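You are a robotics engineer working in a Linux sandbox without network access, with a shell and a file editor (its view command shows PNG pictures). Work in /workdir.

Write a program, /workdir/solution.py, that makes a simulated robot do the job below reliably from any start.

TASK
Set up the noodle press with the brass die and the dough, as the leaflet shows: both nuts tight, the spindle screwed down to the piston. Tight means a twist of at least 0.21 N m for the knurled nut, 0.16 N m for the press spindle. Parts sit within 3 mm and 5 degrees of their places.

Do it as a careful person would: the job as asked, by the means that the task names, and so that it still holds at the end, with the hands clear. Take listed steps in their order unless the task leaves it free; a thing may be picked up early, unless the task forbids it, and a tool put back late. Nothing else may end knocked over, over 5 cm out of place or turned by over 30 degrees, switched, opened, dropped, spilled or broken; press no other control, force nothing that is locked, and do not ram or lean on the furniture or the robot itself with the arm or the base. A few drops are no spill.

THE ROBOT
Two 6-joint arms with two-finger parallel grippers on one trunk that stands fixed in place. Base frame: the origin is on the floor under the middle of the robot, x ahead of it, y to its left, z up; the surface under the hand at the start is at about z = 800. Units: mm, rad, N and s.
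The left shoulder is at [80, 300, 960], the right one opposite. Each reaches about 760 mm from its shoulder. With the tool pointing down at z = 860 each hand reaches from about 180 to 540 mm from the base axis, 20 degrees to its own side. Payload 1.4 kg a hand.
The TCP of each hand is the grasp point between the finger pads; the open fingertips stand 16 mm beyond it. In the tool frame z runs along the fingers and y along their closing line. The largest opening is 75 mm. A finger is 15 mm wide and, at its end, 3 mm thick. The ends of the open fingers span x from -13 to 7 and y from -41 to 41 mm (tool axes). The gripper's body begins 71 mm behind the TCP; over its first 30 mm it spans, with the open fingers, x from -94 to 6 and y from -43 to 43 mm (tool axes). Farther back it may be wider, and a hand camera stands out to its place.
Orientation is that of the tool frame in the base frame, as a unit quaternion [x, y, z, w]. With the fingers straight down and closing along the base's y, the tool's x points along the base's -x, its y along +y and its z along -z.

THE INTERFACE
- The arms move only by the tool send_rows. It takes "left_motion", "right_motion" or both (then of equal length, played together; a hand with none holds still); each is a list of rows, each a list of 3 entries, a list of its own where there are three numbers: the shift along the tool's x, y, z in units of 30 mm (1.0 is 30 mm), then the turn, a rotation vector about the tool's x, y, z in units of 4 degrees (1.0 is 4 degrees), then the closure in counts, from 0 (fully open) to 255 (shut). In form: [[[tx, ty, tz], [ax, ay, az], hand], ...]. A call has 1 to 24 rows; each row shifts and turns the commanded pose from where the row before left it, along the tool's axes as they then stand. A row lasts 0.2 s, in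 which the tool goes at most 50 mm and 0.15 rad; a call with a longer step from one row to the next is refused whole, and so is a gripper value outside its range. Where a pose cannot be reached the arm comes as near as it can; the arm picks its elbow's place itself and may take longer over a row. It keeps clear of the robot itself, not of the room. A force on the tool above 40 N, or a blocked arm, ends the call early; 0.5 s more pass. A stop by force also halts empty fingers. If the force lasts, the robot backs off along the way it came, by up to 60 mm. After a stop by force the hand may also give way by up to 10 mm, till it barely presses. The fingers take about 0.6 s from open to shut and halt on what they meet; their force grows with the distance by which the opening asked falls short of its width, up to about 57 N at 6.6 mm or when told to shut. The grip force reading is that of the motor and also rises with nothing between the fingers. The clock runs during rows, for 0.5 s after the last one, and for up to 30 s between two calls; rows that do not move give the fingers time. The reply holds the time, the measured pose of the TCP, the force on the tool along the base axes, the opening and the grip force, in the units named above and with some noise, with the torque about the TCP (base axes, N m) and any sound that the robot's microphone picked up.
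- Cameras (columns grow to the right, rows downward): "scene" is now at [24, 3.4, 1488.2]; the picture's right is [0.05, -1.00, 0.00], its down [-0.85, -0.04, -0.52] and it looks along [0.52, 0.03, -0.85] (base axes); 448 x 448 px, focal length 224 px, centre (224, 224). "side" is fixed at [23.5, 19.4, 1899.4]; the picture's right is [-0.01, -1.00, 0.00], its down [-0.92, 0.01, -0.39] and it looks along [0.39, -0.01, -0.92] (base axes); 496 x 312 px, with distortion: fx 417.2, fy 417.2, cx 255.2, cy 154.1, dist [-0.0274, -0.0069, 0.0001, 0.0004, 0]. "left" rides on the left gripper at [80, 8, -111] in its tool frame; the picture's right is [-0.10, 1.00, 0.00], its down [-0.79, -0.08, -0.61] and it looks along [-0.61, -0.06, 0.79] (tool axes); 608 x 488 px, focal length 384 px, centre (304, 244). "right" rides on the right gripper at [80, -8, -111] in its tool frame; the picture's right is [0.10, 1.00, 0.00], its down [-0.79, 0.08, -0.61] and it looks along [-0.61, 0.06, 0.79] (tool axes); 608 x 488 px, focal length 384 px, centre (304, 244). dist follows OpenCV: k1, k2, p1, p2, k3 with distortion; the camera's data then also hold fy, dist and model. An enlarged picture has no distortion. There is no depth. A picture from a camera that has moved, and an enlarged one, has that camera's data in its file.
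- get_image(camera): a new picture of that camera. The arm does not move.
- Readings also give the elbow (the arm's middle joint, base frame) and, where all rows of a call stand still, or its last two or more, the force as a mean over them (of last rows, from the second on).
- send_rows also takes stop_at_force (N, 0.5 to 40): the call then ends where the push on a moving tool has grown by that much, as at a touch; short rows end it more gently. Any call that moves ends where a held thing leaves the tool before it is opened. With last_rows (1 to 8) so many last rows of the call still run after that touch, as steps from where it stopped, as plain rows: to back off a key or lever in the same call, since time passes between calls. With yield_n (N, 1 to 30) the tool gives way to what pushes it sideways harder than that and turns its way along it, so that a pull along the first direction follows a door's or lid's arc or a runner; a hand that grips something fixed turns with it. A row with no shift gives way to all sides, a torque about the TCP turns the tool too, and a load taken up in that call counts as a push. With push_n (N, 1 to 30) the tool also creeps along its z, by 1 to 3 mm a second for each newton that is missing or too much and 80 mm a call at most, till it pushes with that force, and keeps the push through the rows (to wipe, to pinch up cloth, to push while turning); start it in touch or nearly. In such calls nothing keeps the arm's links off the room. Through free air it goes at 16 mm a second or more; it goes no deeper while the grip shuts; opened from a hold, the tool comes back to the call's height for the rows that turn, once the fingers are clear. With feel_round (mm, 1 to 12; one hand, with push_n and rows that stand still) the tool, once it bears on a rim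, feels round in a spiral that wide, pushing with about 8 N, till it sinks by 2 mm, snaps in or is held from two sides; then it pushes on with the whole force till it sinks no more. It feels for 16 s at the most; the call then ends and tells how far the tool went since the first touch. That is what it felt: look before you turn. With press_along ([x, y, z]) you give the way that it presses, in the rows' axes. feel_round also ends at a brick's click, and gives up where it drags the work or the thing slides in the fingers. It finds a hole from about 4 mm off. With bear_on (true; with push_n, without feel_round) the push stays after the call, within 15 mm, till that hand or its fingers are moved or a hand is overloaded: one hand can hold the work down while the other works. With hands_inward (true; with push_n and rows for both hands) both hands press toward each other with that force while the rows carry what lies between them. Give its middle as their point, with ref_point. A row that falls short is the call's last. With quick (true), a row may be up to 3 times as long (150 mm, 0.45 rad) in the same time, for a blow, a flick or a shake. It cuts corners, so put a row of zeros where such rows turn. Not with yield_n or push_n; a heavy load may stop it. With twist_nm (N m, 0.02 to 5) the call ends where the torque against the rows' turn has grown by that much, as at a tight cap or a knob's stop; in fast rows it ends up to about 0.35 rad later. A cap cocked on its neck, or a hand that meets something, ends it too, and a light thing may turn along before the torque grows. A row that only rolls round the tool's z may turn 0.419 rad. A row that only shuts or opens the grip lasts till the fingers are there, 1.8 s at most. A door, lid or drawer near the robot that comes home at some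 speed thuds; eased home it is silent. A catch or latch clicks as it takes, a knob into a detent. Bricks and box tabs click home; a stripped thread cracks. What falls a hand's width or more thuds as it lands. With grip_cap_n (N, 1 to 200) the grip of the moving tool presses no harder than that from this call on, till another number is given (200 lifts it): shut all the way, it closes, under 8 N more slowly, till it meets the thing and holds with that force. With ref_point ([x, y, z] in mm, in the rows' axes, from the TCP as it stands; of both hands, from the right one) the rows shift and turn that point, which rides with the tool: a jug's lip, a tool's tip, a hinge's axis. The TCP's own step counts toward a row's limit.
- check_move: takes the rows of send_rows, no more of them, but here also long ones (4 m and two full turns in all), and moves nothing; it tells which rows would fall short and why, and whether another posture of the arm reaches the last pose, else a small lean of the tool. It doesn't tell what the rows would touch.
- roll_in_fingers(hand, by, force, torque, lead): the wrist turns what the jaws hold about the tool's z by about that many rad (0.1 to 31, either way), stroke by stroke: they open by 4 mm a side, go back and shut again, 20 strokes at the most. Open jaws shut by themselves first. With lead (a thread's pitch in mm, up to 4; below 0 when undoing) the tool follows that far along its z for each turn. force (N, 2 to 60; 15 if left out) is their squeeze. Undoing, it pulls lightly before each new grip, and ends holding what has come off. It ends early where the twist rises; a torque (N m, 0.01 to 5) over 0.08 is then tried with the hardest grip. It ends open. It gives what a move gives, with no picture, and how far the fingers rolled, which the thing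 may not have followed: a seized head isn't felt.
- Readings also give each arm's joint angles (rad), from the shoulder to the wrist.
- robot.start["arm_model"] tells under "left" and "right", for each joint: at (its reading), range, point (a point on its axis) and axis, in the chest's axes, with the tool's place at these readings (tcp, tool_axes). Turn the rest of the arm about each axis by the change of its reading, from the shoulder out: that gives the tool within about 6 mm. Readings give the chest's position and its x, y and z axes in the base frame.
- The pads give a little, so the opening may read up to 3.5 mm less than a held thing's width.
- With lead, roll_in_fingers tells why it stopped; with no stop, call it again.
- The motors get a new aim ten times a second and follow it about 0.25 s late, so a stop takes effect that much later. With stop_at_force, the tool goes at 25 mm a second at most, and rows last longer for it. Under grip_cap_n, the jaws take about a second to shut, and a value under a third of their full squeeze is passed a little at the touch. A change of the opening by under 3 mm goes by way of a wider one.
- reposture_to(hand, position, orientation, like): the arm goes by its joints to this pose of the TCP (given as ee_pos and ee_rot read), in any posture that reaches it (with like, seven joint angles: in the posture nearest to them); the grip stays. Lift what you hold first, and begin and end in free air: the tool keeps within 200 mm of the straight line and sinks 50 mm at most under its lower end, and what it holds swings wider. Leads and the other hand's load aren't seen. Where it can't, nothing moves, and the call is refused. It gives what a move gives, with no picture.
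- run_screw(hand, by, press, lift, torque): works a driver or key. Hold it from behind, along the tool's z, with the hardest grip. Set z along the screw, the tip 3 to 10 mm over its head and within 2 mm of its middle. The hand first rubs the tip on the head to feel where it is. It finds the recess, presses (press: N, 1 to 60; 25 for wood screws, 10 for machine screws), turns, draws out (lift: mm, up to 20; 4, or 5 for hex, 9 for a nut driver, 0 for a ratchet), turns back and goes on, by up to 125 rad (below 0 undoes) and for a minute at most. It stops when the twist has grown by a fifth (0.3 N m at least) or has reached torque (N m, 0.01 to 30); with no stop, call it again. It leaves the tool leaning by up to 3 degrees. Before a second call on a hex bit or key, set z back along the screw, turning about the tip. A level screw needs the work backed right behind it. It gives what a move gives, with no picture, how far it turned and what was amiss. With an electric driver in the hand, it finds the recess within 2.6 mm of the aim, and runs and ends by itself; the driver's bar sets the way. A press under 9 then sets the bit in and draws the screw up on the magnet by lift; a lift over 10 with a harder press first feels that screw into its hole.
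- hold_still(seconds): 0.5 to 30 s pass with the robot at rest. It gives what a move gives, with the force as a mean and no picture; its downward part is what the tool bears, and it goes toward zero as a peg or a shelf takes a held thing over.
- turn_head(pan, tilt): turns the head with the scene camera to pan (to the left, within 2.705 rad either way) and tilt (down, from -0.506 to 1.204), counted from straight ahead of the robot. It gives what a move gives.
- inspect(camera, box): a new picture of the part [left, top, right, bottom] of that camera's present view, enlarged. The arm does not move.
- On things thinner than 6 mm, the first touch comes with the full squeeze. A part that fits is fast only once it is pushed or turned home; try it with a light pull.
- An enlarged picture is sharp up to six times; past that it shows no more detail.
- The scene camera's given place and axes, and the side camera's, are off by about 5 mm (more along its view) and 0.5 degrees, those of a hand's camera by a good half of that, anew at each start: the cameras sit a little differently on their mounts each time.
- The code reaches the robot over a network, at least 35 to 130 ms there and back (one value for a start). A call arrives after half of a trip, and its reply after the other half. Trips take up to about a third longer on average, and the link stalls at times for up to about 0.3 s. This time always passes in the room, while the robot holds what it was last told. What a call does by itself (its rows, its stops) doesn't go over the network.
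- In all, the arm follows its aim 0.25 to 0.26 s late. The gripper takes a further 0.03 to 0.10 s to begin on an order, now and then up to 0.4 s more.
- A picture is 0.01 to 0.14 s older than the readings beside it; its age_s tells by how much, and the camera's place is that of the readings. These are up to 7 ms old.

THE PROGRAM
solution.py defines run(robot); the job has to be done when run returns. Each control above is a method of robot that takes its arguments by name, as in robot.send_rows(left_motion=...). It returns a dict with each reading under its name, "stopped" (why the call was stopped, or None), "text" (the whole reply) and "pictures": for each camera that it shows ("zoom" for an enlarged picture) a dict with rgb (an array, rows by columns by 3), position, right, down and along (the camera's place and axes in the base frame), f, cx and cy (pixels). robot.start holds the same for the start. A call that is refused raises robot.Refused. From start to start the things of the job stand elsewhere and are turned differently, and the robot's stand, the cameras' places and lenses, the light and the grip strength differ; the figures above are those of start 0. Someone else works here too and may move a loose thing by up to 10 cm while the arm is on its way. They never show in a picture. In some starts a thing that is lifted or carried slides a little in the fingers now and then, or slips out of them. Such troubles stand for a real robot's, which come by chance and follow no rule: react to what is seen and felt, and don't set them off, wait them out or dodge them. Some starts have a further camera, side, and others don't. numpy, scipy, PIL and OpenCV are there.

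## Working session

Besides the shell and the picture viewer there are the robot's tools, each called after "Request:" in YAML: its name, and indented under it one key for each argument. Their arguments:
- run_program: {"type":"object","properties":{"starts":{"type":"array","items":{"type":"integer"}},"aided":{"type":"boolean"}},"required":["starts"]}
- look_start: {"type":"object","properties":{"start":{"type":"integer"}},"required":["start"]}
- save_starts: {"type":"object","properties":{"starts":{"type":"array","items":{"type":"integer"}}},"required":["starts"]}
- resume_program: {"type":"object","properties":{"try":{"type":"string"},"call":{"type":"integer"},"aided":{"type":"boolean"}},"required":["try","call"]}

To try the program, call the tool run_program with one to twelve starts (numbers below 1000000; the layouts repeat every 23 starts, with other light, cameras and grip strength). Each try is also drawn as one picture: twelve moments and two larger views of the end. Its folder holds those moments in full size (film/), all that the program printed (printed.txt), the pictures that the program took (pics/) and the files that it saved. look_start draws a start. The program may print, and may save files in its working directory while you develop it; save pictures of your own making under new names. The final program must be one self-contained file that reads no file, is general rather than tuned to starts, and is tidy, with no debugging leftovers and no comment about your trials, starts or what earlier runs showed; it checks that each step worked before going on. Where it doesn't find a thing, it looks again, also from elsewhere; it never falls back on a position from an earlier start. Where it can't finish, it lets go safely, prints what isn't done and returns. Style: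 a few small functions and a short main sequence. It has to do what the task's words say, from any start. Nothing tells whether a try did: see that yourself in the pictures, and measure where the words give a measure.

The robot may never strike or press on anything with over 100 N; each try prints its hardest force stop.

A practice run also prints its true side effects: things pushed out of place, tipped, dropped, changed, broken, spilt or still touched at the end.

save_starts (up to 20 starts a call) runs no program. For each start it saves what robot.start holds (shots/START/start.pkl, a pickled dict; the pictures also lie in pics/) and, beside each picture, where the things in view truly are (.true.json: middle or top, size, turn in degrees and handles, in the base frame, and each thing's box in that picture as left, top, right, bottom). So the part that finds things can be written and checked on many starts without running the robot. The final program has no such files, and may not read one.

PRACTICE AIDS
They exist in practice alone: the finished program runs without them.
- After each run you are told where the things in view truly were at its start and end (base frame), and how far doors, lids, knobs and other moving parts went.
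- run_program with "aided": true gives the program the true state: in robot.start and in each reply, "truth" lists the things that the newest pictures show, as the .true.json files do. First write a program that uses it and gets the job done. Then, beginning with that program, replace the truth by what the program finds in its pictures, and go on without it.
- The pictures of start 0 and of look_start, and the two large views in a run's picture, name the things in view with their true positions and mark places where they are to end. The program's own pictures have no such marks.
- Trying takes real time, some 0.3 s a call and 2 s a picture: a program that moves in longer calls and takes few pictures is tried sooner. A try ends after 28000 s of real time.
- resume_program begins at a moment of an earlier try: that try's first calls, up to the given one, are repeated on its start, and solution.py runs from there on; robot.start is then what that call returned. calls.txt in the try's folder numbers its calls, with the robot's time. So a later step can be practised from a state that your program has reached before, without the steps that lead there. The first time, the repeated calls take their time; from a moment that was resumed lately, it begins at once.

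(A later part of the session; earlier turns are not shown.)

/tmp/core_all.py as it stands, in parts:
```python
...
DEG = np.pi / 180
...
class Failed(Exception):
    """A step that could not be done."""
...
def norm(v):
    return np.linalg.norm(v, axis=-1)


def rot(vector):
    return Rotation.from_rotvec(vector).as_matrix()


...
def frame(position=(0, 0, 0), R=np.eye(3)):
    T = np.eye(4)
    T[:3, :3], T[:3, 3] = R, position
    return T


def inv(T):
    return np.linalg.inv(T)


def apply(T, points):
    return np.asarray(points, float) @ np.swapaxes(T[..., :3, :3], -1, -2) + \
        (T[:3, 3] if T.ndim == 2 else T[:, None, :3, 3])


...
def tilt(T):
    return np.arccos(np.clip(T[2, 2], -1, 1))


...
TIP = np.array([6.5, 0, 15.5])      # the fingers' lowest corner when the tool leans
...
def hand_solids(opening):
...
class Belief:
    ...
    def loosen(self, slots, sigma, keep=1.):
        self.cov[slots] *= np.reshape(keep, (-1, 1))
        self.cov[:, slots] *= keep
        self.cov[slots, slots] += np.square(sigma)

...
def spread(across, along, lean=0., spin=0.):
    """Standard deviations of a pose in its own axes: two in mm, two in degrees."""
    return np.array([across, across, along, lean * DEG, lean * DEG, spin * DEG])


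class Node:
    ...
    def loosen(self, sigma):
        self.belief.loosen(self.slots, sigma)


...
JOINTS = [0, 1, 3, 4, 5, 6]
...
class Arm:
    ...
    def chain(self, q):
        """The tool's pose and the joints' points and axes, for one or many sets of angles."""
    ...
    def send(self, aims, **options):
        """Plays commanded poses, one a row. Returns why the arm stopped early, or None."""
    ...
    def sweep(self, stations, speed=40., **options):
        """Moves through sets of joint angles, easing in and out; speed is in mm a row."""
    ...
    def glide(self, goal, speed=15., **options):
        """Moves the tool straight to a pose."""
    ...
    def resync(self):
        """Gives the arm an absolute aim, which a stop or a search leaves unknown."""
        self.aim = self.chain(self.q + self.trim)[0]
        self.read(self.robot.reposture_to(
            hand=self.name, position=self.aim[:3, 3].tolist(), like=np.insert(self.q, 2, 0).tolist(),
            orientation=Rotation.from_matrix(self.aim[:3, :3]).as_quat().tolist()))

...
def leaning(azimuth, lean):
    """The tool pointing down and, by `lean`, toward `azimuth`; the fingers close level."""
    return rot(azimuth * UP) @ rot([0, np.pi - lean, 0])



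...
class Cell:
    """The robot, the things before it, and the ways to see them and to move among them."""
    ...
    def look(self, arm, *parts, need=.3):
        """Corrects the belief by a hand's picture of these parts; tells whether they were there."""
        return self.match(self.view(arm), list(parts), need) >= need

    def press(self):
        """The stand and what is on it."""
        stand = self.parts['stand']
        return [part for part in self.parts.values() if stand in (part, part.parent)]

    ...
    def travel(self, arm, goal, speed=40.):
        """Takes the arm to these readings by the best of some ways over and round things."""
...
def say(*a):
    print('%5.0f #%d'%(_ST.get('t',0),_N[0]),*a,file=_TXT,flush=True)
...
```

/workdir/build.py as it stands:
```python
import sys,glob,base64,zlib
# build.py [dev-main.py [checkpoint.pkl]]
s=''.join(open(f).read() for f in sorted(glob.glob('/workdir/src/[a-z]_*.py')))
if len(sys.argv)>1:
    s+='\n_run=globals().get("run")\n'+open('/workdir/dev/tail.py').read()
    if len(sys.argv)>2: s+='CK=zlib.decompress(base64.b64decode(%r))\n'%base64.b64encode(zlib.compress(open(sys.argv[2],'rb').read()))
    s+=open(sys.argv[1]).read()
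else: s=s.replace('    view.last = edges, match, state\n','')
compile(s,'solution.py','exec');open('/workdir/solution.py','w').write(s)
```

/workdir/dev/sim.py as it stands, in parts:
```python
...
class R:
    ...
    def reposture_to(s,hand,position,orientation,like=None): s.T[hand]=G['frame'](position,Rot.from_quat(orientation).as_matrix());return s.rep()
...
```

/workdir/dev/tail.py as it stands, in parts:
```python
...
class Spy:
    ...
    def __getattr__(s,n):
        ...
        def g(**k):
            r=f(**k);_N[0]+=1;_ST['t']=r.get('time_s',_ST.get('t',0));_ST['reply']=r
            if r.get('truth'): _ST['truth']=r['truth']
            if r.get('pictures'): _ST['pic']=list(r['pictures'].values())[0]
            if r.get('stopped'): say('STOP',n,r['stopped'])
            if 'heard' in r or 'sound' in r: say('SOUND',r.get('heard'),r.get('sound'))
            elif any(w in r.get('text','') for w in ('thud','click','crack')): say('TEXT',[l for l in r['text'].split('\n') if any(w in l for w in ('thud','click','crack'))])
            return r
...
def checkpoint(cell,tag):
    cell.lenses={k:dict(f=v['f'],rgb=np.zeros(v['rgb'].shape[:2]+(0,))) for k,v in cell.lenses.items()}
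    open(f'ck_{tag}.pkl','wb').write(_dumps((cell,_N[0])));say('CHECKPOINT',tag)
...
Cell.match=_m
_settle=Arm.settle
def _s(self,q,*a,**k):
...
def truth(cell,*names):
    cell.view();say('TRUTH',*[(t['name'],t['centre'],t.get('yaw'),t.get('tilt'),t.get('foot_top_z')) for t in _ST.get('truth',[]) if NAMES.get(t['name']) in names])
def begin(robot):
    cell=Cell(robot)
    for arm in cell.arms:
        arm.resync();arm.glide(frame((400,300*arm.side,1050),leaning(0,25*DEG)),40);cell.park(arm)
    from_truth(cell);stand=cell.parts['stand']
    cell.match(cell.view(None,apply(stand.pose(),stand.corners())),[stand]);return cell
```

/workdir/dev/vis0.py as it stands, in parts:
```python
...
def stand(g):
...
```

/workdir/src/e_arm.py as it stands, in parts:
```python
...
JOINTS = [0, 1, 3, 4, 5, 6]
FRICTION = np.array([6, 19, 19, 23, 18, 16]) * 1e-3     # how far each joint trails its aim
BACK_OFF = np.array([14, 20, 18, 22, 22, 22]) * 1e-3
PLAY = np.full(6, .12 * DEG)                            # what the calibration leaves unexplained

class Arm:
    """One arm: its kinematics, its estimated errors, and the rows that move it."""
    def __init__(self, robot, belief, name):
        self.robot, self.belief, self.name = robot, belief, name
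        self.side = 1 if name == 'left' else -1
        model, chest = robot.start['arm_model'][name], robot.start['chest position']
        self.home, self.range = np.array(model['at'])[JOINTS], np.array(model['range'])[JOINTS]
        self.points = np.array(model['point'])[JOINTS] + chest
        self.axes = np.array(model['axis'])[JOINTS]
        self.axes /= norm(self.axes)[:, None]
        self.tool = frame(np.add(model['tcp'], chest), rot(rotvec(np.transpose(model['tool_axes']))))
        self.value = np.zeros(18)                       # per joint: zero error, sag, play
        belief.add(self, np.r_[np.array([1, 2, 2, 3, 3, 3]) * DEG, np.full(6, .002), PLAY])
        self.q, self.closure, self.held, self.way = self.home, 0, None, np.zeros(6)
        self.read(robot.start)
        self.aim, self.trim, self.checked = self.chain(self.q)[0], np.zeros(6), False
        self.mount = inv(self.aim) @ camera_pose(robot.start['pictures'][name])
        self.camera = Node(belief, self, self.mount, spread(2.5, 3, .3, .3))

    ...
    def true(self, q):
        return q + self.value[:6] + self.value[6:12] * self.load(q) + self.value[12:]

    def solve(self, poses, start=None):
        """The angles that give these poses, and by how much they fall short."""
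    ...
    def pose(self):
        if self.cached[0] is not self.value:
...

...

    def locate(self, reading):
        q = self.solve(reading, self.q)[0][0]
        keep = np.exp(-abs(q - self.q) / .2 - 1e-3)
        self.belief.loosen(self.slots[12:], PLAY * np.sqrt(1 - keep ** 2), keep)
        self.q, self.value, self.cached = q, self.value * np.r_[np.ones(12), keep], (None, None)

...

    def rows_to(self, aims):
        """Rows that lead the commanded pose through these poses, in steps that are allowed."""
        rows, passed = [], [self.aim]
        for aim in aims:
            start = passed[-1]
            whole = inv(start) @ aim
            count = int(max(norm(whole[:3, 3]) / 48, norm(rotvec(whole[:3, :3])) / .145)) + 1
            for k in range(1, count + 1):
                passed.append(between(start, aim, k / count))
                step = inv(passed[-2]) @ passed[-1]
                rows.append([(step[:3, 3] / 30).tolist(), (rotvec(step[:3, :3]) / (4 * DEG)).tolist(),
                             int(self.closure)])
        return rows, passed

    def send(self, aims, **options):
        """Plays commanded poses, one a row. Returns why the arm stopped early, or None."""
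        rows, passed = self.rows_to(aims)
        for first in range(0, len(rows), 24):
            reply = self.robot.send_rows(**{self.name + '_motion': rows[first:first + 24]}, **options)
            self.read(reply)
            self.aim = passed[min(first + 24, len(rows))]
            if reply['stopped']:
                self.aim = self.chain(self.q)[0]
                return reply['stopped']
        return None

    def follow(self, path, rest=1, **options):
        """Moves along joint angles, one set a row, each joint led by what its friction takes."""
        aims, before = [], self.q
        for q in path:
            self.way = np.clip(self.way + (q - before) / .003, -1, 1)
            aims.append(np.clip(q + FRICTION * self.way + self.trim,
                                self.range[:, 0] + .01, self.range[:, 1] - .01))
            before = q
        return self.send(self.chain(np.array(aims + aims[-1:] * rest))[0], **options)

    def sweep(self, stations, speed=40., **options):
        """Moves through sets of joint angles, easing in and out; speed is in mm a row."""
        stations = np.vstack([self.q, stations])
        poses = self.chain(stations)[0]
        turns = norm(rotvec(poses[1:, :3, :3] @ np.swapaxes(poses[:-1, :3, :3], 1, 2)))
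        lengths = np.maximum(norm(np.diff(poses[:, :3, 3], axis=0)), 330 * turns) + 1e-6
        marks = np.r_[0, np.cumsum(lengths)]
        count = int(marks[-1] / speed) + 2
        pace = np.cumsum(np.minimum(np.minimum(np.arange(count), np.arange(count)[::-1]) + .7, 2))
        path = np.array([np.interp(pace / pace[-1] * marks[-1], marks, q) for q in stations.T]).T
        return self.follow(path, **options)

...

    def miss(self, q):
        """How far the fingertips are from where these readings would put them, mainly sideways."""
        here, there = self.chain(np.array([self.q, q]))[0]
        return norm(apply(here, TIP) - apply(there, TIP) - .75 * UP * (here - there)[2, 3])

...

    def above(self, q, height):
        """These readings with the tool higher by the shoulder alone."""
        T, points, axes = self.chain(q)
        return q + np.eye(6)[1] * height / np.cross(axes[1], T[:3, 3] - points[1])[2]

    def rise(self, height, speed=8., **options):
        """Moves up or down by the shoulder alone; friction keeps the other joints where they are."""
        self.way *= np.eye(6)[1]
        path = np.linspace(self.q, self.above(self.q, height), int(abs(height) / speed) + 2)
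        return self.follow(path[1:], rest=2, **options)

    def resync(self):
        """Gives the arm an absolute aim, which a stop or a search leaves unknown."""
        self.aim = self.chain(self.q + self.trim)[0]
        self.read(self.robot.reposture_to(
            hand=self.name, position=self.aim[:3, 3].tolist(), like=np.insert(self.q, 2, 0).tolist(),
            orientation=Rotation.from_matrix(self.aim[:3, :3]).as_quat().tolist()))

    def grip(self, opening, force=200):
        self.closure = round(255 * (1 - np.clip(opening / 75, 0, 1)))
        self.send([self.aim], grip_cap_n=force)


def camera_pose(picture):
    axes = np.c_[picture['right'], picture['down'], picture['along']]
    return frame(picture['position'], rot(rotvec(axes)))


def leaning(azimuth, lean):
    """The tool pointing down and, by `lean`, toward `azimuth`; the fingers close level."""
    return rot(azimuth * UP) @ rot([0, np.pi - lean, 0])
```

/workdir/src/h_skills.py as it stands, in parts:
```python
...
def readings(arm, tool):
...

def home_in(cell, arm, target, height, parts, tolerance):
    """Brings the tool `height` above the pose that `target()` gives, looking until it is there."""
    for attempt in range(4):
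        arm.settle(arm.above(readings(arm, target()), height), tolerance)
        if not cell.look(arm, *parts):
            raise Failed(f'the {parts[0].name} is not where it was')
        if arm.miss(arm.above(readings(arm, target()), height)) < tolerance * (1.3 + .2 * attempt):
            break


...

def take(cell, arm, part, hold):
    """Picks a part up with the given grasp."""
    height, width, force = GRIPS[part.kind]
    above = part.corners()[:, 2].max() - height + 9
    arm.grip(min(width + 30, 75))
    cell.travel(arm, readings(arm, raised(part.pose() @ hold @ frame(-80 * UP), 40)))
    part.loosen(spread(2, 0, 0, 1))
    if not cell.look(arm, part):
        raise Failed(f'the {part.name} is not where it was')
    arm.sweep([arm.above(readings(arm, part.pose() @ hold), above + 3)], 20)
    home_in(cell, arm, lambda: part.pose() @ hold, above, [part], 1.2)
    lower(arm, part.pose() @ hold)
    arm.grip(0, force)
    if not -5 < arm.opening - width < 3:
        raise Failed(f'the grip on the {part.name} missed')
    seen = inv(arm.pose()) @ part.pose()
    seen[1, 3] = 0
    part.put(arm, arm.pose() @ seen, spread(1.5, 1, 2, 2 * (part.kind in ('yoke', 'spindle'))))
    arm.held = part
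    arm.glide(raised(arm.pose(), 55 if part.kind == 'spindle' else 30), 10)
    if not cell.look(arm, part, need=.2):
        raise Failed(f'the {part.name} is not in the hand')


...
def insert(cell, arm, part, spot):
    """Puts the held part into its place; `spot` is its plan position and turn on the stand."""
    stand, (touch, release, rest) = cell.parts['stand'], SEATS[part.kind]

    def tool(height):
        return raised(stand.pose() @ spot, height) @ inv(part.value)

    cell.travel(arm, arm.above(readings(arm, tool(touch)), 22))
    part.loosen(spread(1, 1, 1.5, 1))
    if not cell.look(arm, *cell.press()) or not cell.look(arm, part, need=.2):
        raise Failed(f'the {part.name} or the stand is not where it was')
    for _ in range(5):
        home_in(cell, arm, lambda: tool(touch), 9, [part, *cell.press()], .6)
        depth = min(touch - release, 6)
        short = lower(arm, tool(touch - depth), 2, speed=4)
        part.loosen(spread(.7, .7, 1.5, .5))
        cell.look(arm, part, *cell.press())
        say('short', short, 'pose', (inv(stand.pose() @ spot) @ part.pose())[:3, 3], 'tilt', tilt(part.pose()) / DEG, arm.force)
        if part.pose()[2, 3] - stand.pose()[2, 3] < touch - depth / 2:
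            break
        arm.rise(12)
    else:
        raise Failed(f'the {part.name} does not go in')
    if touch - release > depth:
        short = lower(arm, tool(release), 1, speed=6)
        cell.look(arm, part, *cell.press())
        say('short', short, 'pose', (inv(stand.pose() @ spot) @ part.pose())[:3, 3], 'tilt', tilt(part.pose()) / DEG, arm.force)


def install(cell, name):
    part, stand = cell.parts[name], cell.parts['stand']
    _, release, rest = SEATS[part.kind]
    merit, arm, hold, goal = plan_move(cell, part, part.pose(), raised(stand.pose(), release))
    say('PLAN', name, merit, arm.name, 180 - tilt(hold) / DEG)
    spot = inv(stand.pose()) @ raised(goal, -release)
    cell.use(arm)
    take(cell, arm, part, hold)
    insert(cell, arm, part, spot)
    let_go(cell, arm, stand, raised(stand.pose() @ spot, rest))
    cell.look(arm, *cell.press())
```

Request:
run_program:
  starts: [12]
  aided: true

```text
start 12: the program ran to its end; ended at 93 s after 70 calls; force stops 0; side effects: none; picture: runs/011_start12/film.png
truly, at the start (base frame, mm): press stand middle [504.0, 50.0, 895.0], turned 64.0 degrees; round noodle die middle [321.0, 1.0, 810.0], turned -88.0 degrees; press barrel middle [545.0, 223.0, 842.0], turned 82.0 degrees; rice dough roll middle [314.0, 113.0, 824.0], turned -147.0 degrees; press piston middle [372.0, 355.0, 817.0], turned 76.0 degrees; press yoke middle [361.0, -162.0, 809.0], turned 149.0 degrees; knurled nut middle [443.0, -336.0, 808.0], turned -72.0 degrees; knurled nut middle [286.0, -277.0, 808.0], turned -124.0 degrees; press spindle middle [597.0, -203.0, 854.0], turned -83.0 degrees; dough board middle [460.0, 310.0, 804.0], turned -86.0 degrees; flat noodle die middle [350.0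, 205.0, 810.0], turned -90.0 degrees; spindle block middle [597.0, -203.0, 822.0], turned -98.0 degrees; steel bowl middle [590.0, -545.0, 830.0], turned 90.0 degrees; leaflet middle [742.0, 158.0, 933.0], turned -86.0 degrees; tea towel middle [700.0, 568.0, 803.0]; round chopping block middle [470.0, -710.0, 825.0], turned 90.0 degrees
truly, at the end (base frame, mm): press stand middle [504.0, 50.0, 895.0], turned 64.0 degrees; round noodle die middle [321.0, 1.0, 810.0], turned -88.0 degrees; press barrel middle [545.0, 223.0, 842.0], turned 82.0 degrees; rice dough roll middle [314.0, 113.0, 824.0], turned -147.0 degrees; press piston middle [372.0, 355.0, 817.0], turned 76.0 degrees; press yoke middle [361.0, -162.0, 809.0], turned 149.0 degrees; knurled nut middle [443.0, -336.0, 808.0], turned -72.0 degrees; knurled nut middle [286.0, -277.0, 808.0], turned -124.0 degrees; press spindle middle [597.0, -203.0, 854.0], turned -83.0 degrees; leaflet middle [742.0, 158.0, 933.0], turned -86.0 degrees; spindle block middle [597.0, -203.0, 822.0], turned -98.0 degrees; flat noodle die middle [350.0, 205.0, 810.0], turned -90.0 degrees; dough board middle [460.0, 310.0, 804.0], turned -86.0 degrees; steel bowl middle [590.0, -545.0, 830.0], turned 90.0 degrees; round chopping block middle [470.0, -710.0, 825.0], turned 90.0 degrees
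```

```bash
cd /workdir; cat runs/011*/log.txt | cut -c10- | sed 's/\. / /g; s/\.\]/]/g; s/  */ /g; s/ fk.*//'
```

```text
[534.79 115.45 992.71]
step read [ 2 -10 5 4 -1 5] ik [ 3 -8 1 8 0 4] tcp [-2.8 -0.7 3 ]
step read [-2 -8 7 -1 -1 3] ik [-2 -8 6 -2 -2 2] tcp [-0.6 0.9 2.5]
step read [ 4 -8 3 9 2 6] ik [ 3 -8 4 10 3 6] tcp [-3.8 -0.3 2 ]
step read [ 2 -6 8 6 1 5] ik [ 2 -6 5 8 1 7] tcp [-3.2 0.2 0.8]
 step read [ 0 -8 29 -15 2 5] ik [ 1 -7 25 -12 4 4] tcp [-1.6 0.3 -3.6]
 hold read [ 2 -8 29 -15 2 5] ik [ 1 -8 28 -14 1 4] tcp [-1.6 0.1 -3.6]
 hold read [ 2 -8 29 -15 2 5] ik [ 1 -8 27 -14 1 4] tcp [-1.6 0 -3.5]
 hold read [ 2 -8 28 -15 2 5] ik [ 2 -7 25 -13 2 5] tcp [-1.6 -0.2 -3.4]
 back read [-14 -12 15 -33 23 -25] ik [-13 -11 15 -33 24 -26] tcp [9.6 8.8 2.7]
 in read [ 2 -6 8 1 2 8] ik [ 2 -7 6 2 3 8] tcp [-2.1 0.1 1.2]
 back read [-14 -12 28 -31 20 -30] ik [-13 -13 29 -31 20 -30] tcp [ 7 9 -0.8]
 in read [ 2 -8 22 -5 1 8] ik [ 3 -7 20 -3 0 8] tcp [-3.3 -0.5 -2.4]
 back read [-12 -20 26 -52 27 -22] ik [-12 -22 28 -54 25 -21] tcp [11.4 7.7 5.2]
 in read [ 0 -17 24 -22 1 3] ik [ 0 -18 25 -23 -0 4] tcp [ 0.5 -0.3 2.4]
 j1 12 read [ -2 -15 24 -22 1 1] ik [ -0 -14 19 -19 2 3] tcp [0.9 0.2 2.3]
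 j1 24 read [ -2 -17 26 -24 1 3] ik [ 0 -16 24 -22 2 3] tcp [0.7 0.1 1.9]
 j1 36 read [ 0 -5 26 -22 1 3] ik [ 0 -3 20 -18 1 0] tcp [ 1 -0.2 -3.5]
 j1 48 read [ -2 16 24 -22 1 3] ik [ -1 19 18 -18 1 1] tcp [ 1.7 0.1 -14 ]
 j1 60 read [ 0 18 26 -22 1 3] ik [ -0 21 17 -16 0 2] tcp [ 1.4 -0.3 -14.7]
 j1 72 read [ 0 39 24 -22 1 3] ik [ -0 41 18 -17 1 3] tcp [ 1.7 -0.2 -24.9]
 j1 84 read [ -2 42 26 -22 1 3] ik [ -0 41 25 -21 2 2] tcp [ 1.6 0 -26.5]
 j1 72 read [ -2 42 24 -20 1 3] ik [ -0 41 25 -21 2 2] tcp [ 1.5 -0.2 -26.4]
 j1 60 read [ -2 41 26 -17 1 3] ik [ -2 43 20 -13 -0 3] tcp [ 0.7 0.6 -26.5]
 j1 48 read [ -2 42 24 -17 1 3] ik [ -2 44 18 -12 -0 3] tcp [ 0.8 0.6 -26.3]
 j1 36 read [ 0 41 22 -15 1 3] ik [ 1 45 16 -12 2 4] tcp [ 0.7 -0.4 -26 ]
 j1 24 read [ -2 39 24 -17 1 3] ik [ -0 43 17 -13 1 3] tcp [ 0.9 0.1 -25.5]
 j1 12 read [ 0 39 24 -17 1 3] ik [ 1 38 24 -18 2 3] tcp [ 0.7 -0.4 -25 ]
 j1 0 read [ 0 27 24 -17 1 3] ik [ -0 27 25 -18 1 3] tcp [ 0.7 0.1 -19.6]
 j1 -12 read [ 0 20 24 -17 1 3] ik [ 0 19 23 -17 2 4] tcp [ 0.5 0 -15.6]
 j1 -24 read [ 0 9 22 -17 1 3] ik [ 0 9 22 -16 1 3] tcp [ 0.2 -0.1 -9.9]
 j2 12 read [ 0 9 24 -17 1 3] ik [ 1 10 20 -14 2 3] tcp [ 0 -0.3 -10.3]
 j2 24 read [ 0 9 33 -17 1 3] ik [ 0 9 32 -17 1 2] tcp [ -1.2 0.3 -13.1]
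 j2 36 read [ -2 7 45 -17 1 1] ik [ -1 8 43 -17 1 2] tcp [ -2.6 1.6 -16 ]
 j2 48 read [ 0 7 63 -19 1 3] ik [ 0 10 58 -14 2 2] tcp [ -6.2 2 -21.5]
 j2 60 read [ -2 7 64 -17 1 3] ik [ -1 9 60 -14 -0 1] tcp [ -6.4 2.3 -21.8]
 j2 72 read [ -2 6 80 -19 1 3] ik [ -1 7 78 -16 -0 2] tcp [ -9.1 3.2 -26 ]
 j2 84 read [ -2 6 103 -19 1 3] ik [ -0 6 101 -16 2 3] tcp [-13.2 4.4 -32.5]
 j2 72 read [ -2 6 103 -19 1 3] ik [ 0 7 99 -15 2 4] tcp [-13.2 4.2 -32.3]
 j2 60 read [ 0 6 97 -17 1 3] ik [ 0 5 100 -19 2 3] tcp [-12.6 3.9 -31.4]
 j2 48 read [ 0 7 85 -17 1 3] ik [ 1 7 84 -16 1 4] tcp [-10.5 2.7 -27.8]
 j2 36 read [ 0 6 75 -17 1 3] ik [ 1 10 66 -10 1 1] tcp [ -8.5 2.4 -24.3]
 j2 24 read [ 0 6 52 -17 1 3] ik [ 0 8 49 -14 1 3] tcp [ -4.6 1.5 -17.9]
 j2 12 read [ 0 7 45 -17 1 3] ik [ 1 7 45 -17 2 4] tcp [ -3.4 1 -16.1]
 j2 0 read [ 0 7 43 -17 1 3] ik [ 0 5 46 -18 1 1] tcp [ -3.3 0.9 -15.7]
 j2 -12 read [ -2 7 33 -17 1 3] ik [ -0 10 25 -11 1 1] tcp [ -1.2 0.5 -12.1]
 j2 -24 read [ -2 7 26 -17 1 3] ik [ -2 5 29 -18 -1 1] tcp [ -0.3 0.6 -10.3]
 j3 12 read [ 0 6 28 -17 1 3] ik [ 1 4 31 -18 2 2] tcp [ -0.8 0.1 -10.3]
 j3 24 read [ 0 6 28 -15 1 3] ik [ 1 10 19 -10 1 2] tcp [ -0.7 -0.1 -10.1]
 j3 36 read [-2 6 28 6 1 3] ik [-1 5 28 6 1 1] tcp [ -5.4 2.3 -11.2]
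 j3 48 read [ 0 6 26 22 1 3] ik [-0 8 22 25 0 1] tcp [ -8.9 2.8 -12 ]
 j3 60 read [ 0 4 28 23 1 3] ik [ 1 6 26 25 1 2] tcp [ -9.7 2.7 -12.1]
 j3 72 read [ 0 6 28 42 1 1] ik [-0 8 20 47 1 3] tcp [-13.5 4.3 -12.8]
 j3 84 read [ 0 4 28 48 1 1] ik [ 1 3 29 48 1 4] tcp [-15.3 4.6 -13 ]
 j3 72 read [ 0 6 26 51 1 1] ik [ 1 5 27 51 -0 2] tcp [-15.8 4.5 -13.1]
 j3 60 read [ 0 6 26 51 1 1] ik [-1 6 23 54 -0 0] tcp [-15.5 5 -12.9]
 j3 48 read [ 0 4 26 49 1 3] ik [ 0 7 20 55 -0 1] tcp [-15.5 4.5 -12.7]
 j3 36 read [-2 4 26 39 1 1] ik [-1 6 22 42 1 1] tcp [-12.7 4.5 -12.2]
 j3 24 read [-2 4 26 29 1 3] ik [-1 8 19 33 0 1] tcp [-10.1 3.4 -11.5]
 j3 12 read [ 0 4 26 20 1 3] ik [-0 4 26 20 0 4] tcp [ -8.5 2.8 -11 ]
 j3 0 read [ 0 4 28 -1 1 3] ik [ 1 5 22 2 -1 1] tcp [-4 0.7 -9.5]
 j3 -12 read [ 0 6 24 -1 1 3] ik [ 1 6 21 1 1 3] tcp [-3.7 0.7 -9.5]
 j3 -24 read [ 0 4 26 -20 1 3] ik [ -0 3 26 -21 -0 2] tcp [ 0.6 -0.1 -8.2]
```

```bash
cd /workdir; cat runs/011*/log.txt | cut -c10- | sed 's/\. / /g; s/\.\]/]/g; s/  */ /g; s/.*tcp/tcp/' | sed -n '2,5p;20,22p'; cat > dev/m2.py <<'E'
def dev(robot):
    cell=Cell(robot);arm=cell.arms[0];arm.resync()
    arm.glide(frame((400,300,1050),leaning(0,25*DEG)),40)
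    q=np.array([0.3,0.75,0.85,1.2,1.12,-1.0]);arm.sweep([q]);arm.send([arm.chain(q)[0]]*3)
    rd=lambda:(np.array(_ST['reply']['left_joint angles'])[JOINTS]-q)*1e3
    for j,lead in ((3,.025),(2,.025),(1,.035)):
        e=np.eye(6)[j]
        for name,ks in (('step',(1,1,0,0,0)),('ramp3',(1,1,.67,.33,0,0,0)),('big',(2,2,1,0,0,0)),('slow',(1,1,.6,.5,.4,.3,.2,.1,0,0,0))):
            D=[]
            for i in range(6):
                arm.send([arm.chain(q+e*(lead-k*(2*lead+.03)))[0] for k in ks]);D.append(rd())
            D=np.array(D);say(j,name,D[:,j].round(),'std %.1f'%D[:,j].std(),'others',D[-1].round(),np.ptp(D,axis=0).round())
        arm.send([arm.chain(q)[0]]*2)
    arm.aim=arm.chain(q)[0];say('before',rd().round())
    r=robot.check_move(left_motion=[[[0,0,0],[0,0,0],0]]);say(r['text'][:300])
    for k in range(2):
        for j in (1,2,3):
            e=np.eye(6)[j];o=[]
            for sgn in (1,-1):
                arm.send([arm.chain(q-e*sgn*a)[0] for a in (.1,.1,.066,.033,0,0,0)]);o.append(rd()[j])
            say('band',j,np.round(o))
        T=arm.chain(q)[0];r=robot.reposture_to(hand='left',position=T[:3,3].tolist(),orientation=Rotation.from_matrix(T[:3,:3]).as_quat().tolist());say('reposture',rd().round(),r['text'][:100])
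E
python3 build.py dev/m2.py
```

```text
tcp [-2.8 -0.7 3 ] fk [-2.6 -0.5 3.1]
tcp [-0.6 0.9 2.5] fk [-0.9 1.1 1.8]
tcp [-3.8 -0.3 2 ] fk [-3.6 -0.8 2.3]
tcp [-3.2 0.2 0.8] fk [-3.3 0 0 ]
tcp [ 1.4 -0.3 -14.7] fk [ 1.1 -0.2 -15.4]
tcp [ 1.7 -0.2 -24.9] fk [ 1.7 -0.4 -25.1]
tcp [ 1.6 0 -26.5] fk [ 1.8 0.6 -27.2]
```

Request:
run_program:
  starts: [12]
  aided: true

```text
start 12: the program ran to its end; ended at 196 s after 96 calls; force stops 0; side effects: none; picture: runs/012_start12/film.png
truly, at the start (base frame, mm): press stand middle [504.0, 50.0, 895.0], turned 64.0 degrees; round noodle die middle [321.0, 1.0, 810.0], turned -88.0 degrees; press barrel middle [545.0, 223.0, 842.0], turned 82.0 degrees; rice dough roll middle [314.0, 113.0, 824.0], turned -147.0 degrees; press piston middle [372.0, 355.0, 817.0], turned 76.0 degrees; press yoke middle [361.0, -162.0, 809.0], turned 149.0 degrees; knurled nut middle [443.0, -336.0, 808.0], turned -72.0 degrees; knurled nut middle [286.0, -277.0, 808.0], turned -124.0 degrees; press spindle middle [597.0, -203.0, 854.0], turned -83.0 degrees; dough board middle [460.0, 310.0, 804.0], turned -86.0 degrees; flat noodle die middle [350.0, 205.0, 810.0], turned -90.0 degrees; spindle block middle [597.0, -203.0, 822.0], turned -98.0 degrees; steel bowl middle [590.0, -545.0, 830.0], turned 90.0 degrees; leaflet middle [742.0, 158.0, 933.0], turned -86.0 degrees; tea towel middle [700.0, 568.0, 803.0]; round chopping block middle [470.0, -710.0, 825.0], turned 90.0 degrees
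truly, at the end (base frame, mm): press stand middle [504.0, 50.0, 895.0], turned 64.0 degrees; round noodle die middle [321.0, 1.0, 810.0], turned -88.0 degrees; press barrel middle [545.0, 223.0, 842.0], turned 82.0 degrees; rice dough roll middle [314.0, 113.0, 824.0], turned -147.0 degrees; press piston middle [372.0, 355.0, 817.0], turned 76.0 degrees; press yoke middle [361.0, -162.0, 809.0], turned 149.0 degrees; knurled nut middle [443.0, -336.0, 808.0], turned -72.0 degrees; knurled nut middle [286.0, -277.0, 808.0], turned -124.0 degrees; press spindle middle [597.0, -203.0, 854.0], turned -83.0 degrees; leaflet middle [742.0, 158.0, 933.0], turned -86.0 degrees; spindle block middle [597.0, -203.0, 822.0], turned -98.0 degrees; flat noodle die middle [350.0, 205.0, 810.0], turned -90.0 degrees; dough board middle [460.0, 310.0, 804.0], turned -86.0 degrees; steel bowl middle [590.0, -545.0, 830.0], turned 90.0 degrees; round chopping block middle [470.0, -710.0, 825.0], turned 90.0 degrees
```

```bash
cd /workdir; cat runs/012*/log.txt | sed 's/\. / /g; s/\.\]/]/g; s/  */ /g; s/ fk.*//'
```

```text
 18 #12 3 step [-3 -1 4 3 -6 -3] std 3.5 others [ 0 -17 16 -3 4 -2] [ 2 0 8 10 0 2]
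 30 #18 3 ramp3 [ 4 4 1 10 6 11] std 3.5 others [ 0 -13 9 11 4 0] [ 2 2 1 10 0 2]
 42 #24 3 big [10 13 -1 16 15 3] std 6.3 others [ 0 -10 -5 3 4 0] [ 2 5 14 17 0 2]
 58 #30 3 slow [ 8 4 4 4 -8 -1] std 5.1 others [ -2 -10 17 -1 4 0] [ 2 2 24 16 0 0]
 69 #37 2 step [16 24 7 16 26 23] std 6.5 others [ -2 -10 23 3 4 0] [ 3 2 19 5 0 0]
 81 #43 2 ramp3 [38 35 35 19 21 19] std 8.3 others [ -2 -10 19 1 4 0] [ 3 2 19 4 0 0]
 93 #49 2 big [21 28 12 21 3 21] std 8.0 others [-3 -8 21 6 2 -2] [ 0 2 25 5 2 2]
 110 #55 2 slow [16 21 9 10 5 -4] std 7.9 others [-3 -6 -4 10 2 -4] [ 2 2 25 4 0 2]
 122 #62 1 step [ 2 9 14 27 9 14] std 7.6 others [ -3 14 -10 13 2 -4] [ 2 25 10 5 0 0]
 135 #68 1 ramp3 [13 14 21 6 0 16] std 6.8 others [-3 16 3 15 1 -4] [ 2 21 19 5 1 0]
 151 #74 1 big [13 11 34 25 11 20] std 8.4 others [ -5 20 -10 15 -1 -5] [ 2 23 13 1 2 1]
 169 #80 1 slow [11 27 13 4 13 20] std 7.2 others [ -5 20 -19 20 -1 -4] [ 0 23 17 5 0 1]
 170 #81 before [ -5 18 -19 20 -1 -4]
 170 #82 every row is in reach
 174 #84 band 1 [-29 48]
 178 #86 band 2 [-33 5]
 182 #88 band 3 [-13 46]
 183 #89 reposture [-3 21 -9 27 -1 -4] time_s: 183.1
left_ee_pos: [526.8, 115.9, 962.3]
left_ee_rot: [0.61, 0.747, -0.157, 0.213]
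left_ft_f
 187 #91 band 1 [-17 34]
 191 #93 band 2 [0 7]
 195 #95 band 3 [-3 18]
 196 #96 reposture [-2 25 2 18 -1 -4] time_s: 196.1
left_ee_pos: [526.6, 115.7, 958.5]
left_ee_rot: [0.61, 0.747, -0.158, 0.212]
left_ft_f
```

```bash
cd /workdir; python3 - <<'E'
s=open('src/e_arm.py').read()
s=s.replace('''FRICTION = np.array([6, 19, 19, 23, 18, 16]) * 1e-3     # how far each joint trails its aim
BACK_OFF = np.array([14, 20, 18, 22, 22, 22]) * 1e-3
''','''FRICTION = np.array([6, 24, 18, 22, 18, 16]) * 1e-3     # how far each joint trails its aim
''')
s=s.replace('''        self.q, self.closure, self.held, self.way = self.home, 0, None, np.zeros(6)
        self.read(robot.start)
        self.aim, self.trim, self.checked = self.chain(self.q)[0], np.zeros(6), False
''','''        self.q, self.closure, self.held, self.checked = self.home, 0, None, False
        self.leads = np.array([-FRICTION, FRICTION])    # aim less reading, going down and going up
        self.read(robot.start)
        self.aim = self.chain(self.q)[0]
''')
a=s.index("    def locate(");b=s.index("    def rows_to(")
s=s[:a]+'''    def locate(self, reading, joints=None):
        """Takes in a reading of the tool's pose and, if given, the coarser one of the joints."""
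        q = self.solve(reading, self.q)[0][0]
        if joints is not None:
            T, points, axes = self.chain(q)
            J = np.c_[np.cross(axes, T[:3, 3] - points), 70 * axes]
            q = q + np.linalg.solve(J @ J.T / 150 ** 2 + np.eye(6), np.array(joints)[JOINTS] - q)
        keep = np.exp(-abs(q - self.q) / .2 - 1e-3)
        self.belief.loosen(self.slots[12:], PLAY * np.sqrt(1 - keep ** 2), keep)
        self.q, self.value, self.cached = q, self.value * np.r_[np.ones(12), keep], (None, None)

    def read(self, reply):
        def own(key):
            return np.array(reply[f'{self.name}_{key}'], float)
        self.locate(frame(own('ee_pos'), Rotation.from_quat(own('ee_rot')).as_matrix()), own('joint angles'))
        self.force, self.torque = own('ft_force'), own('ft_torque')
        self.opening = float(own('opening'))
        self.solids = hand_solids(round(self.opening))

'''+s[b:]
s=s.replace('''            if reply['stopped']:
                self.aim = self.chain(self.q)[0]
                return reply['stopped']
''','''            if reply['stopped'] or 'push_n' in options:
                self.resync()
                return reply['stopped']
''')
a=s.index("    def follow(");b=s.index("    def sweep(")
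s=s[:a]+'''    def follow(self, path, rest=2, free=True, **options):
        """Moves along joint angles, one set a row, each joint led by what its friction takes.
        A move in free air also teaches how much that is."""
        aims, start, way = [], self.q, np.zeros(6)
        for step, q in zip(np.diff([start, *path], axis=0), path):
            way = np.clip(way + step / .004, -1, 1)
            lead = self.leads.mean(0) + way * np.ptp(self.leads, axis=0) / 2
            aims.append(np.clip(q + lead, self.range[:, 0] + .01, self.range[:, 1] - .01))
        stopped = self.send(self.chain(np.array(aims + aims[-1:] * rest))[0], **options)
        if free and not stopped:
            way = np.where(abs(way) == 1, way, np.sign(self.q - start) * (abs(self.q - start) > .006))
            self.leads += .4 * (way == [[-1], [1]]) * (aims[-1] - self.q - self.leads).clip(-.03, .03)
            half = np.clip(np.ptp(self.leads, axis=0) / 2, .6 * FRICTION, 1.8 * FRICTION)
            self.leads = self.leads.mean(0) + np.array([-half, half])
        return stopped

'''+s[b:]
a=s.index("    def miss(");b=s.index("def camera_pose(")
s=s[:a]+'''    def above(self, q, height):
        """These readings with the fingertips higher by the shoulder alone."""
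        T, points, axes = self.chain(q)
        return q + np.eye(6)[1] * height / np.cross(axes[1], apply(T, TIP) - points[1])[2]

    def rise(self, height, speed=8., **options):
        """Moves up or down by the shoulder alone; friction keeps the other joints where they are."""
        path = np.linspace(self.q, self.above(self.q, height), int(abs(height) / speed) + 2)
        return self.follow(path[1:], **options)

    def nudge(self, change):
        """Shifts some joints a little. They stick and slip, so each backs off and comes in anew."""
        goal, back = self.q + change, -.022 * np.sign(abs(change))
        self.follow([goal + back, goal + back, goal + back / 2, goal])

    def resync(self):
        """Gives the arm an absolute aim where it stands; a stop or a search leaves that unknown."""
        self.aim = self.chain(self.q + self.leads.mean(0))[0]
        self.read(self.robot.reposture_to(
            hand=self.name, position=self.aim[:3, 3].tolist(), like=np.insert(self.q, 2, 0).tolist(),
            orientation=Rotation.from_matrix(self.aim[:3, :3]).as_quat().tolist()))

    def grip(self, opening, force=200):
        self.closure = round(255 * (1 - np.clip(opening / 75, 0, 1)))
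        self.send([self.aim], grip_cap_n=force)

    def offset(self, tool, point):
        """How the shoulder and two wrist joints must turn to bring a point of the tool to where
        the pose `tool` has it, and how far sideways each of the two would carry it."""
        T, points, axes = self.chain(self.true(self.q))
        rates = np.cross(axes, apply(T, point) - points)[[1, 3, 4]]
        sunk = apply(T, point)
        drop = (apply(tool, point) - sunk)[2] / rates[0, 2]
        sunk = points[1] + rot(drop * axes[1]) @ (sunk - points[1])
        change = np.linalg.solve(rates.T, apply(tool, point) - sunk)
        sideways = rates[1:] - rates[0] * rates[1:, 2:] / rates[0, 2]
        return change[1:], change[1:] * norm(sideways)

    def line_up(self, tool, point, tolerance):
        """Sets the wrist so that the shoulder alone would lower a point of the tool to its goal."""
        for attempt in range(9):
            change, miss = self.offset(tool, point)
            if norm(miss) < tolerance * (1 + .1 * attempt):
                break
            self.nudge(np.r_[0, 0, 0, change.clip(-.08, .08) * (abs(miss) > .6 * tolerance), 0])


'''+s[b:]
open('src/e_arm.py','w').write(s)

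s=open('src/h_skills.py').read()
a=s.index("def home_in(");b=s.index("def take(")
s=s[:a]+'''def home_in(cell, arm, target, point, parts, tolerance):
    """Lines the hovering tool up over the pose that `target()` gives, looking until it is there."""
    for attempt in range(4):
        if not cell.look(arm, *parts):
            raise Failed(f'the {parts[0].name} is not where it was')
        if norm(arm.offset(target(), point)[1]) < tolerance * (1.2 + .25 * attempt):
            break
        arm.line_up(target(), point, tolerance)


def height_over(arm, tool):
    return (apply(arm.pose(), TIP) - apply(tool, TIP))[2]


def lower(arm, tool, tolerance=2.):
    """Goes down until the fingertips are at the height of a pose."""
    for attempt in range(6):
        height = height_over(arm, tool)
        if abs(height) < tolerance * (1 + .1 * attempt):
            break
        if height < 0:
            arm.rise(8 - height)
        arm.rise(-height_over(arm, tool))


'''+s[b:]
s=s.replace("above + 3)], 20)","above + 5)], 20)").replace("lambda: part.pose() @ hold, above, [part], 1.2)","lambda: part.pose() @ hold, TIP, [part], 1.5)")
a=s.index("    cell.travel(arm, arm.above(readings(arm, tool(touch)), 22))");b=s.index("def install(")
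s=s[:a]+'''    def state(tag):
        part.loosen(spread(.7, .7, 1.5, .5))
        cell.look(arm, part, *cell.press())
        say(tag, 'pose', (inv(stand.pose() @ spot) @ part.pose())[:3, 3], 'tilt', tilt(part.pose()) / DEG, arm.force)
        return part.pose()[2, 3] - stand.pose()[2, 3]

    cell.travel(arm, arm.above(readings(arm, tool(touch)), 40))
    part.loosen(spread(1, 1, 1.5, 1))
    if not cell.look(arm, *cell.press()) or not cell.look(arm, part, need=.2):
        raise Failed(f'the {part.name} or the stand is not where it was')
    arm.sweep([arm.above(readings(arm, tool(touch)), 14)], 12)
    checkpoint(cell, 'over_' + part.name)
    for _ in range(3):
        home_in(cell, arm, lambda: frame(_ST.get('off', (0, 0, 0))) @ tool(touch), part.value[:3, 3], [part, *cell.press()], .7)
        depth = min(touch - release, 6)
        arm.rise(-height_over(arm, tool(touch - depth)) - 3, speed=4, free=False)
        if state('dip') < touch - depth / 2:
            break
        arm.follow([arm.q], rest=1, free=False, push_n=6, feel_round=4, press_along=(-arm.pose()[2, :3]).tolist())
        say(_ST['felt'])
        if state('felt') < touch - depth / 2:
            break
        arm.rise(14)
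    else:
        raise Failed(f'the {part.name} does not go in')
    if height_over(arm, tool(release)) > 2:
        arm.rise(-height_over(arm, tool(release)), speed=6, free=False)
        state('deep')


'''+s[b:]
s=s.replace("arm.follow([arm.q], rest=1, free=False, push_n","arm.send([arm.aim] * 2, push_n")
open('src/h_skills.py','w').write(s)

s=open('dev/tail.py').read()
a=s.index("_settle=Arm.settle");b=s.index("NAMES=")
s=s[:a]+'''_line=Arm.line_up
def _s(self,tool,point,tol):
    n=_N[0];a=self.offset(tool,point)[1];_line(self,tool,point,tol)
    say('  line_up',_N[0]-n,a.round(1),'->',self.offset(tool,point)[1].round(1),'leads',*np.round(self.leads*1e3).astype(int))
Arm.line_up=_s
_lower=lower
def lower(arm,tool,*a):
    n=_N[0];_lower(arm,tool,*a);say('  lower',_N[0]-n,(apply(arm.pose(),TIP)-apply(tool,TIP)).round(1))
'''+s[b:]
s=s.replace("            if r.get('truth')","            if 'push_n' in k or 'twist_nm' in k: _ST['felt']=[l for l in r['text'].split('\\n') if not l.startswith(('left_','right_','time_s','chest','head'))]\n            if r.get('truth')")
open('dev/tail.py','w').write(s)
E
cat > dev/m3.py <<'E'
def dev(robot):
    cell=begin(robot);_ST['keep']=1
    if cell.parts['stand'].pose()[0,3]<480: _ST['off']=(2,2,0)
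    for n in ('die','barrel','dough','piston','yoke'):
        install(cell,n);truth(cell,n,'stand');checkpoint(cell,n)
E
python3 build.py dev/m3.py; python3 dev/sim.py 12 300
cat > lg.sh <<'E'
#!/bin/bash
# lg.sh runprefix start [grep -v pattern]
sed 's/\. / /g; s/\.\]/]/g; s/  */ /g; s/\[ /[/g; s/ \]/]/g; s/\(\.[0-9][0-9]\)[0-9]*/\1/g' runs/$1*_start$2/log.txt | grep -v -E "${3:-^$}" | cut -c1-${W:-200}
E
chmod +x lg.sh
```

```text
EXC
,n);truth(cell,n,'stand');checkpoint(cell,n)
    ~~~~~~~^^^^^^^^
  File "/workdir/solution.py", line 1018, in install
    cell.use(arm)
    ~~~~~~~~^^^^^
  File "/workdir/solution.py", line 847, in use
    raise Failed('the stand is not where it was')
solution.Failed: the stand is not where it was
```

Request:
run_program:
  starts: [12,2]
  aided: true

```text
start 12: the program ran to its end; ended at 76 s after 42 calls; force stops 0; side effects: none; picture: runs/013_start12/film.png
truly, at the start (base frame, mm): press stand middle [504.0, 50.0, 895.0], turned 64.0 degrees; round noodle die middle [321.0, 1.0, 810.0], turned -88.0 degrees; press barrel middle [545.0, 223.0, 842.0], turned 82.0 degrees; rice dough roll middle [314.0, 113.0, 824.0], turned -147.0 degrees; press piston middle [372.0, 355.0, 817.0], turned 76.0 degrees; press yoke middle [361.0, -162.0, 809.0], turned 149.0 degrees; knurled nut middle [443.0, -336.0, 808.0], turned -72.0 degrees; knurled nut middle [286.0, -277.0, 808.0], turned -124.0 degrees; press spindle middle [597.0, -203.0, 854.0], turned -83.0 degrees; dough board middle [460.0, 310.0, 804.0], turned -86.0 degrees; flat noodle die middle [350.0, 205.0, 810.0], turned -90.0 degrees; spindle block middle [597.0, -203.0, 822.0], turned -98.0 degrees; steel bowl middle [590.0, -545.0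, 830.0], turned 90.0 degrees; leaflet middle [742.0, 158.0, 933.0], turned -86.0 degrees; tea towel middle [700.0, 568.0, 803.0]; round chopping block middle [470.0, -710.0, 825.0], turned 90.0 degrees
truly, at the end (base frame, mm): press stand middle [504.0, 50.0, 895.0], turned 64.0 degrees; round noodle die middle [504.0, 50.0, 889.0], turned -95.0 degrees; press barrel middle [545.0, 223.0, 842.0], turned 82.0 degrees; rice dough roll middle [314.0, 113.0, 824.0], turned -147.0 degrees; press piston middle [372.0, 355.0, 817.0], turned 76.0 degrees; press yoke middle [361.0, -162.0, 809.0], turned 149.0 degrees; knurled nut middle [443.0, -336.0, 808.0], turned -72.0 degrees; knurled nut middle [286.0, -277.0, 808.0], turned -124.0 degrees; press spindle middle [597.0, -203.0, 854.0], turned -83.0 degrees; leaflet middle [742.0, 158.0, 933.0], turned -86.0 degrees; flat noodle die middle [350.0, 205.0, 810.0], turned -90.0 degrees; dough board middle [460.0, 310.0, 804.0], turned -86.0 degrees; spindle block middle [597.0, -203.0, 822.0], turned -98.0 degrees; round chopping block middle [470.0, -710.0, 825.0], turned 90.0 degrees; steel bowl middle [590.0, -545.0, 830.0], turned 90.0 degrees
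EXC

start 2: the program ran to its end; ended at 29 s after 17 calls; force stops 0; side effects: none; picture: runs/013_start2/film.png
truly, at the start (base frame, mm): press stand middle [447.0, -24.0, 895.0], turned -110.0 degrees; round noodle die middle [316.0, 290.0, 810.0], turned -86.0 degrees; press barrel middle [300.0, 125.0, 842.0], turned 11.0 degrees; rice dough roll middle [511.0, 278.0, 824.0], turned 124.0 degrees; press piston middle [509.0, 196.0, 817.0], turned 141.0 degrees; press yoke middle [265.0, -19.0, 809.0], turned -85.0 degrees; knurled nut middle [291.0, -157.0, 808.0], turned -92.0 degrees; knurled nut middle [436.0, -303.0, 808.0], turned -118.0 degrees; press spindle middle [470.0, -205.0, 854.0], turned -87.0 degrees; dough board middle [410.0, 310.0, 804.0], turned -86.0 degrees; spindle block middle [469.0, -205.0, 822.0], turned -102.0 degrees; flat noodle die middle [300.0, 205.0, 810.0], turned -90.0 degrees; steel bowl middle [540.0, -545.0, 830.0], turned 90.0 degrees; leaflet middle [696.0, 112.0, 933.0], turned -85.0 degrees; tea towel middle [650.0, 568.0, 803.0]; round chopping block middle [420.0, -710.0, 825.0], turned 90.0 degrees
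truly, at the end (base frame, mm): press stand middle [447.0, -24.0, 895.0], turned -110.0 degrees; round noodle die middle [243.0, 304.0, 810.0], turned -79.0 degrees; press barrel middle [300.0, 125.0, 842.0], turned 11.0 degrees; rice dough roll middle [511.0, 278.0, 824.0], turned 124.0 degrees; press piston middle [509.0, 196.0, 817.0], turned 141.0 degrees; press yoke middle [265.0, -19.0, 809.0], turned -85.0 degrees; knurled nut middle [291.0, -157.0, 808.0], turned -92.0 degrees; knurled nut middle [436.0, -303.0, 808.0], turned -118.0 degrees; press spindle middle [470.0, -205.0, 854.0], turned -87.0 degrees; dough board middle [410.0, 310.0, 804.0], turned -86.0 degrees; flat noodle die middle [300.0, 205.0, 810.0], turned -90.0 degrees; round chopping block middle [420.0, -710.0, 825.0], turned 90.0 degrees; steel bowl middle [540.0, -545.0, 830.0], turned 90.0 degrees; leaflet middle [696.0, 112.0, 933.0], turned -85.0 degrees; tea towel middle [650.0, 568.0, 803.0]; chilli powder jar lid middle [600.0, -715.0, 864.0], turned 110.0 degrees
EXC
```

```bash
cd /workdir; ./lg.sh 013 12 ' fit |grip [1-9]'; echo; ./lg.sh 013 2 ' fit |grip [1-9]|line_up'
```

```text
 13 #10 PLAN die 0.70 left 27.99
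 29 #18 line_up 1 [1.2 1.6] -> [-0.2 -0.7] leads [-6 -15 -21 -18 -11 -15] [5 24 12 17 17 11]
 31 #20 lower 1 [-0.7 0.4 -1.1]
 32 #21 grip 0 -> 59.0 30.9 F [-2.2 2.2 1.7]
 42 #27 CHECKPOINT over_die
 46 #30 line_up 2 [-1.3 -1.6] -> [-0.3 -0.4] leads [-3 -24 -36 -18 -18 -16] [6 24 12 14 14 11]
 49 #33 dip pose [0.84 -0.15 84.29] tilt 0.14 [-0.8 0.5 1.9]
 68 #35 ["left joints allow a turn about the tool's z of: [0.87, -0.69]", 'the left tool went since the first touch: [-1.0, -1.6, -4.4]']
 68 #36 felt pose [3.06 -0.95 79.28] tilt 1.35 [-4.3 -0.2 -1.2]
 74 #41 TRUTH ('press stand', [504.0, 50.0, 895.0], 64.0, 0, [800.0, 990.0]) ('round noodle die', [504.0, 50.0, 889.0], -95.0, 0, [879.0, 900.0])
 74 #41 CHECKPOINT die
 74 #41 PLAN barrel 0.97 left 27.99
 76 #42 Traceback (most recent call last):
 File "solution.py", line 1105, in run
 try: dev(Spy(robot))
 ~~~^^^^^^^^^^^^
 File "solution.py", line 1130, in dev
 install(cell,n);truth(cell,n,'stand');checkpoint(cell,n)
 ~~~~~~~^^^^^^^^
 File "solution.py", line 1019, in install
 take(cell, arm, part, hold)
 ~~~~^^^^^^^^^^^^^^^^^^^^^^^
 File "solution.py", line 946, in take
 cell.travel(arm, readings(arm, raised(part.pose() @ hold @ frame(-80 * UP), 40)))
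 ~~~~~~~~^^^^^^^^^^^^^^^^^^^^^^^^^^^^^^^^^^^^^^^^^^^^^^^^^^^^^^^
 File "solution.py", line 912, in readings
 raise Failed(f'the {arm.name} hand cannot reach')
<run_path>.Failed: the left hand cannot reach


 14 #10 PLAN die 0.81 left 27.99
 29 #17 Traceback (most recent call last):
 File "solution.py", line 1105, in run
 try: dev(Spy(robot))
 ~~~^^^^^^^^^^^^
 File "solution.py", line 1130, in dev
 install(cell,n);truth(cell,n,'stand');checkpoint(cell,n)
 ~~~~~~~^^^^^^^^
 File "solution.py", line 1019, in install
 take(cell, arm, part, hold)
 ~~~~^^^^^^^^^^^^^^^^^^^^^^^
 File "solution.py", line 951, in take
 home_in(cell, arm, lambda: part.pose() @ hold, TIP, [part], 1.5)
 ~~~~~~~^^^^^^^^^^^^^^^^^^^^^^^^^^^^^^^^^^^^^^^^^^^^^^^^^^^^^^^^^
 File "solution.py", line 920, in home_in
 raise Failed(f'the {parts[0].name} is not where it was')
<run_path>.Failed: the die is not where it was
```

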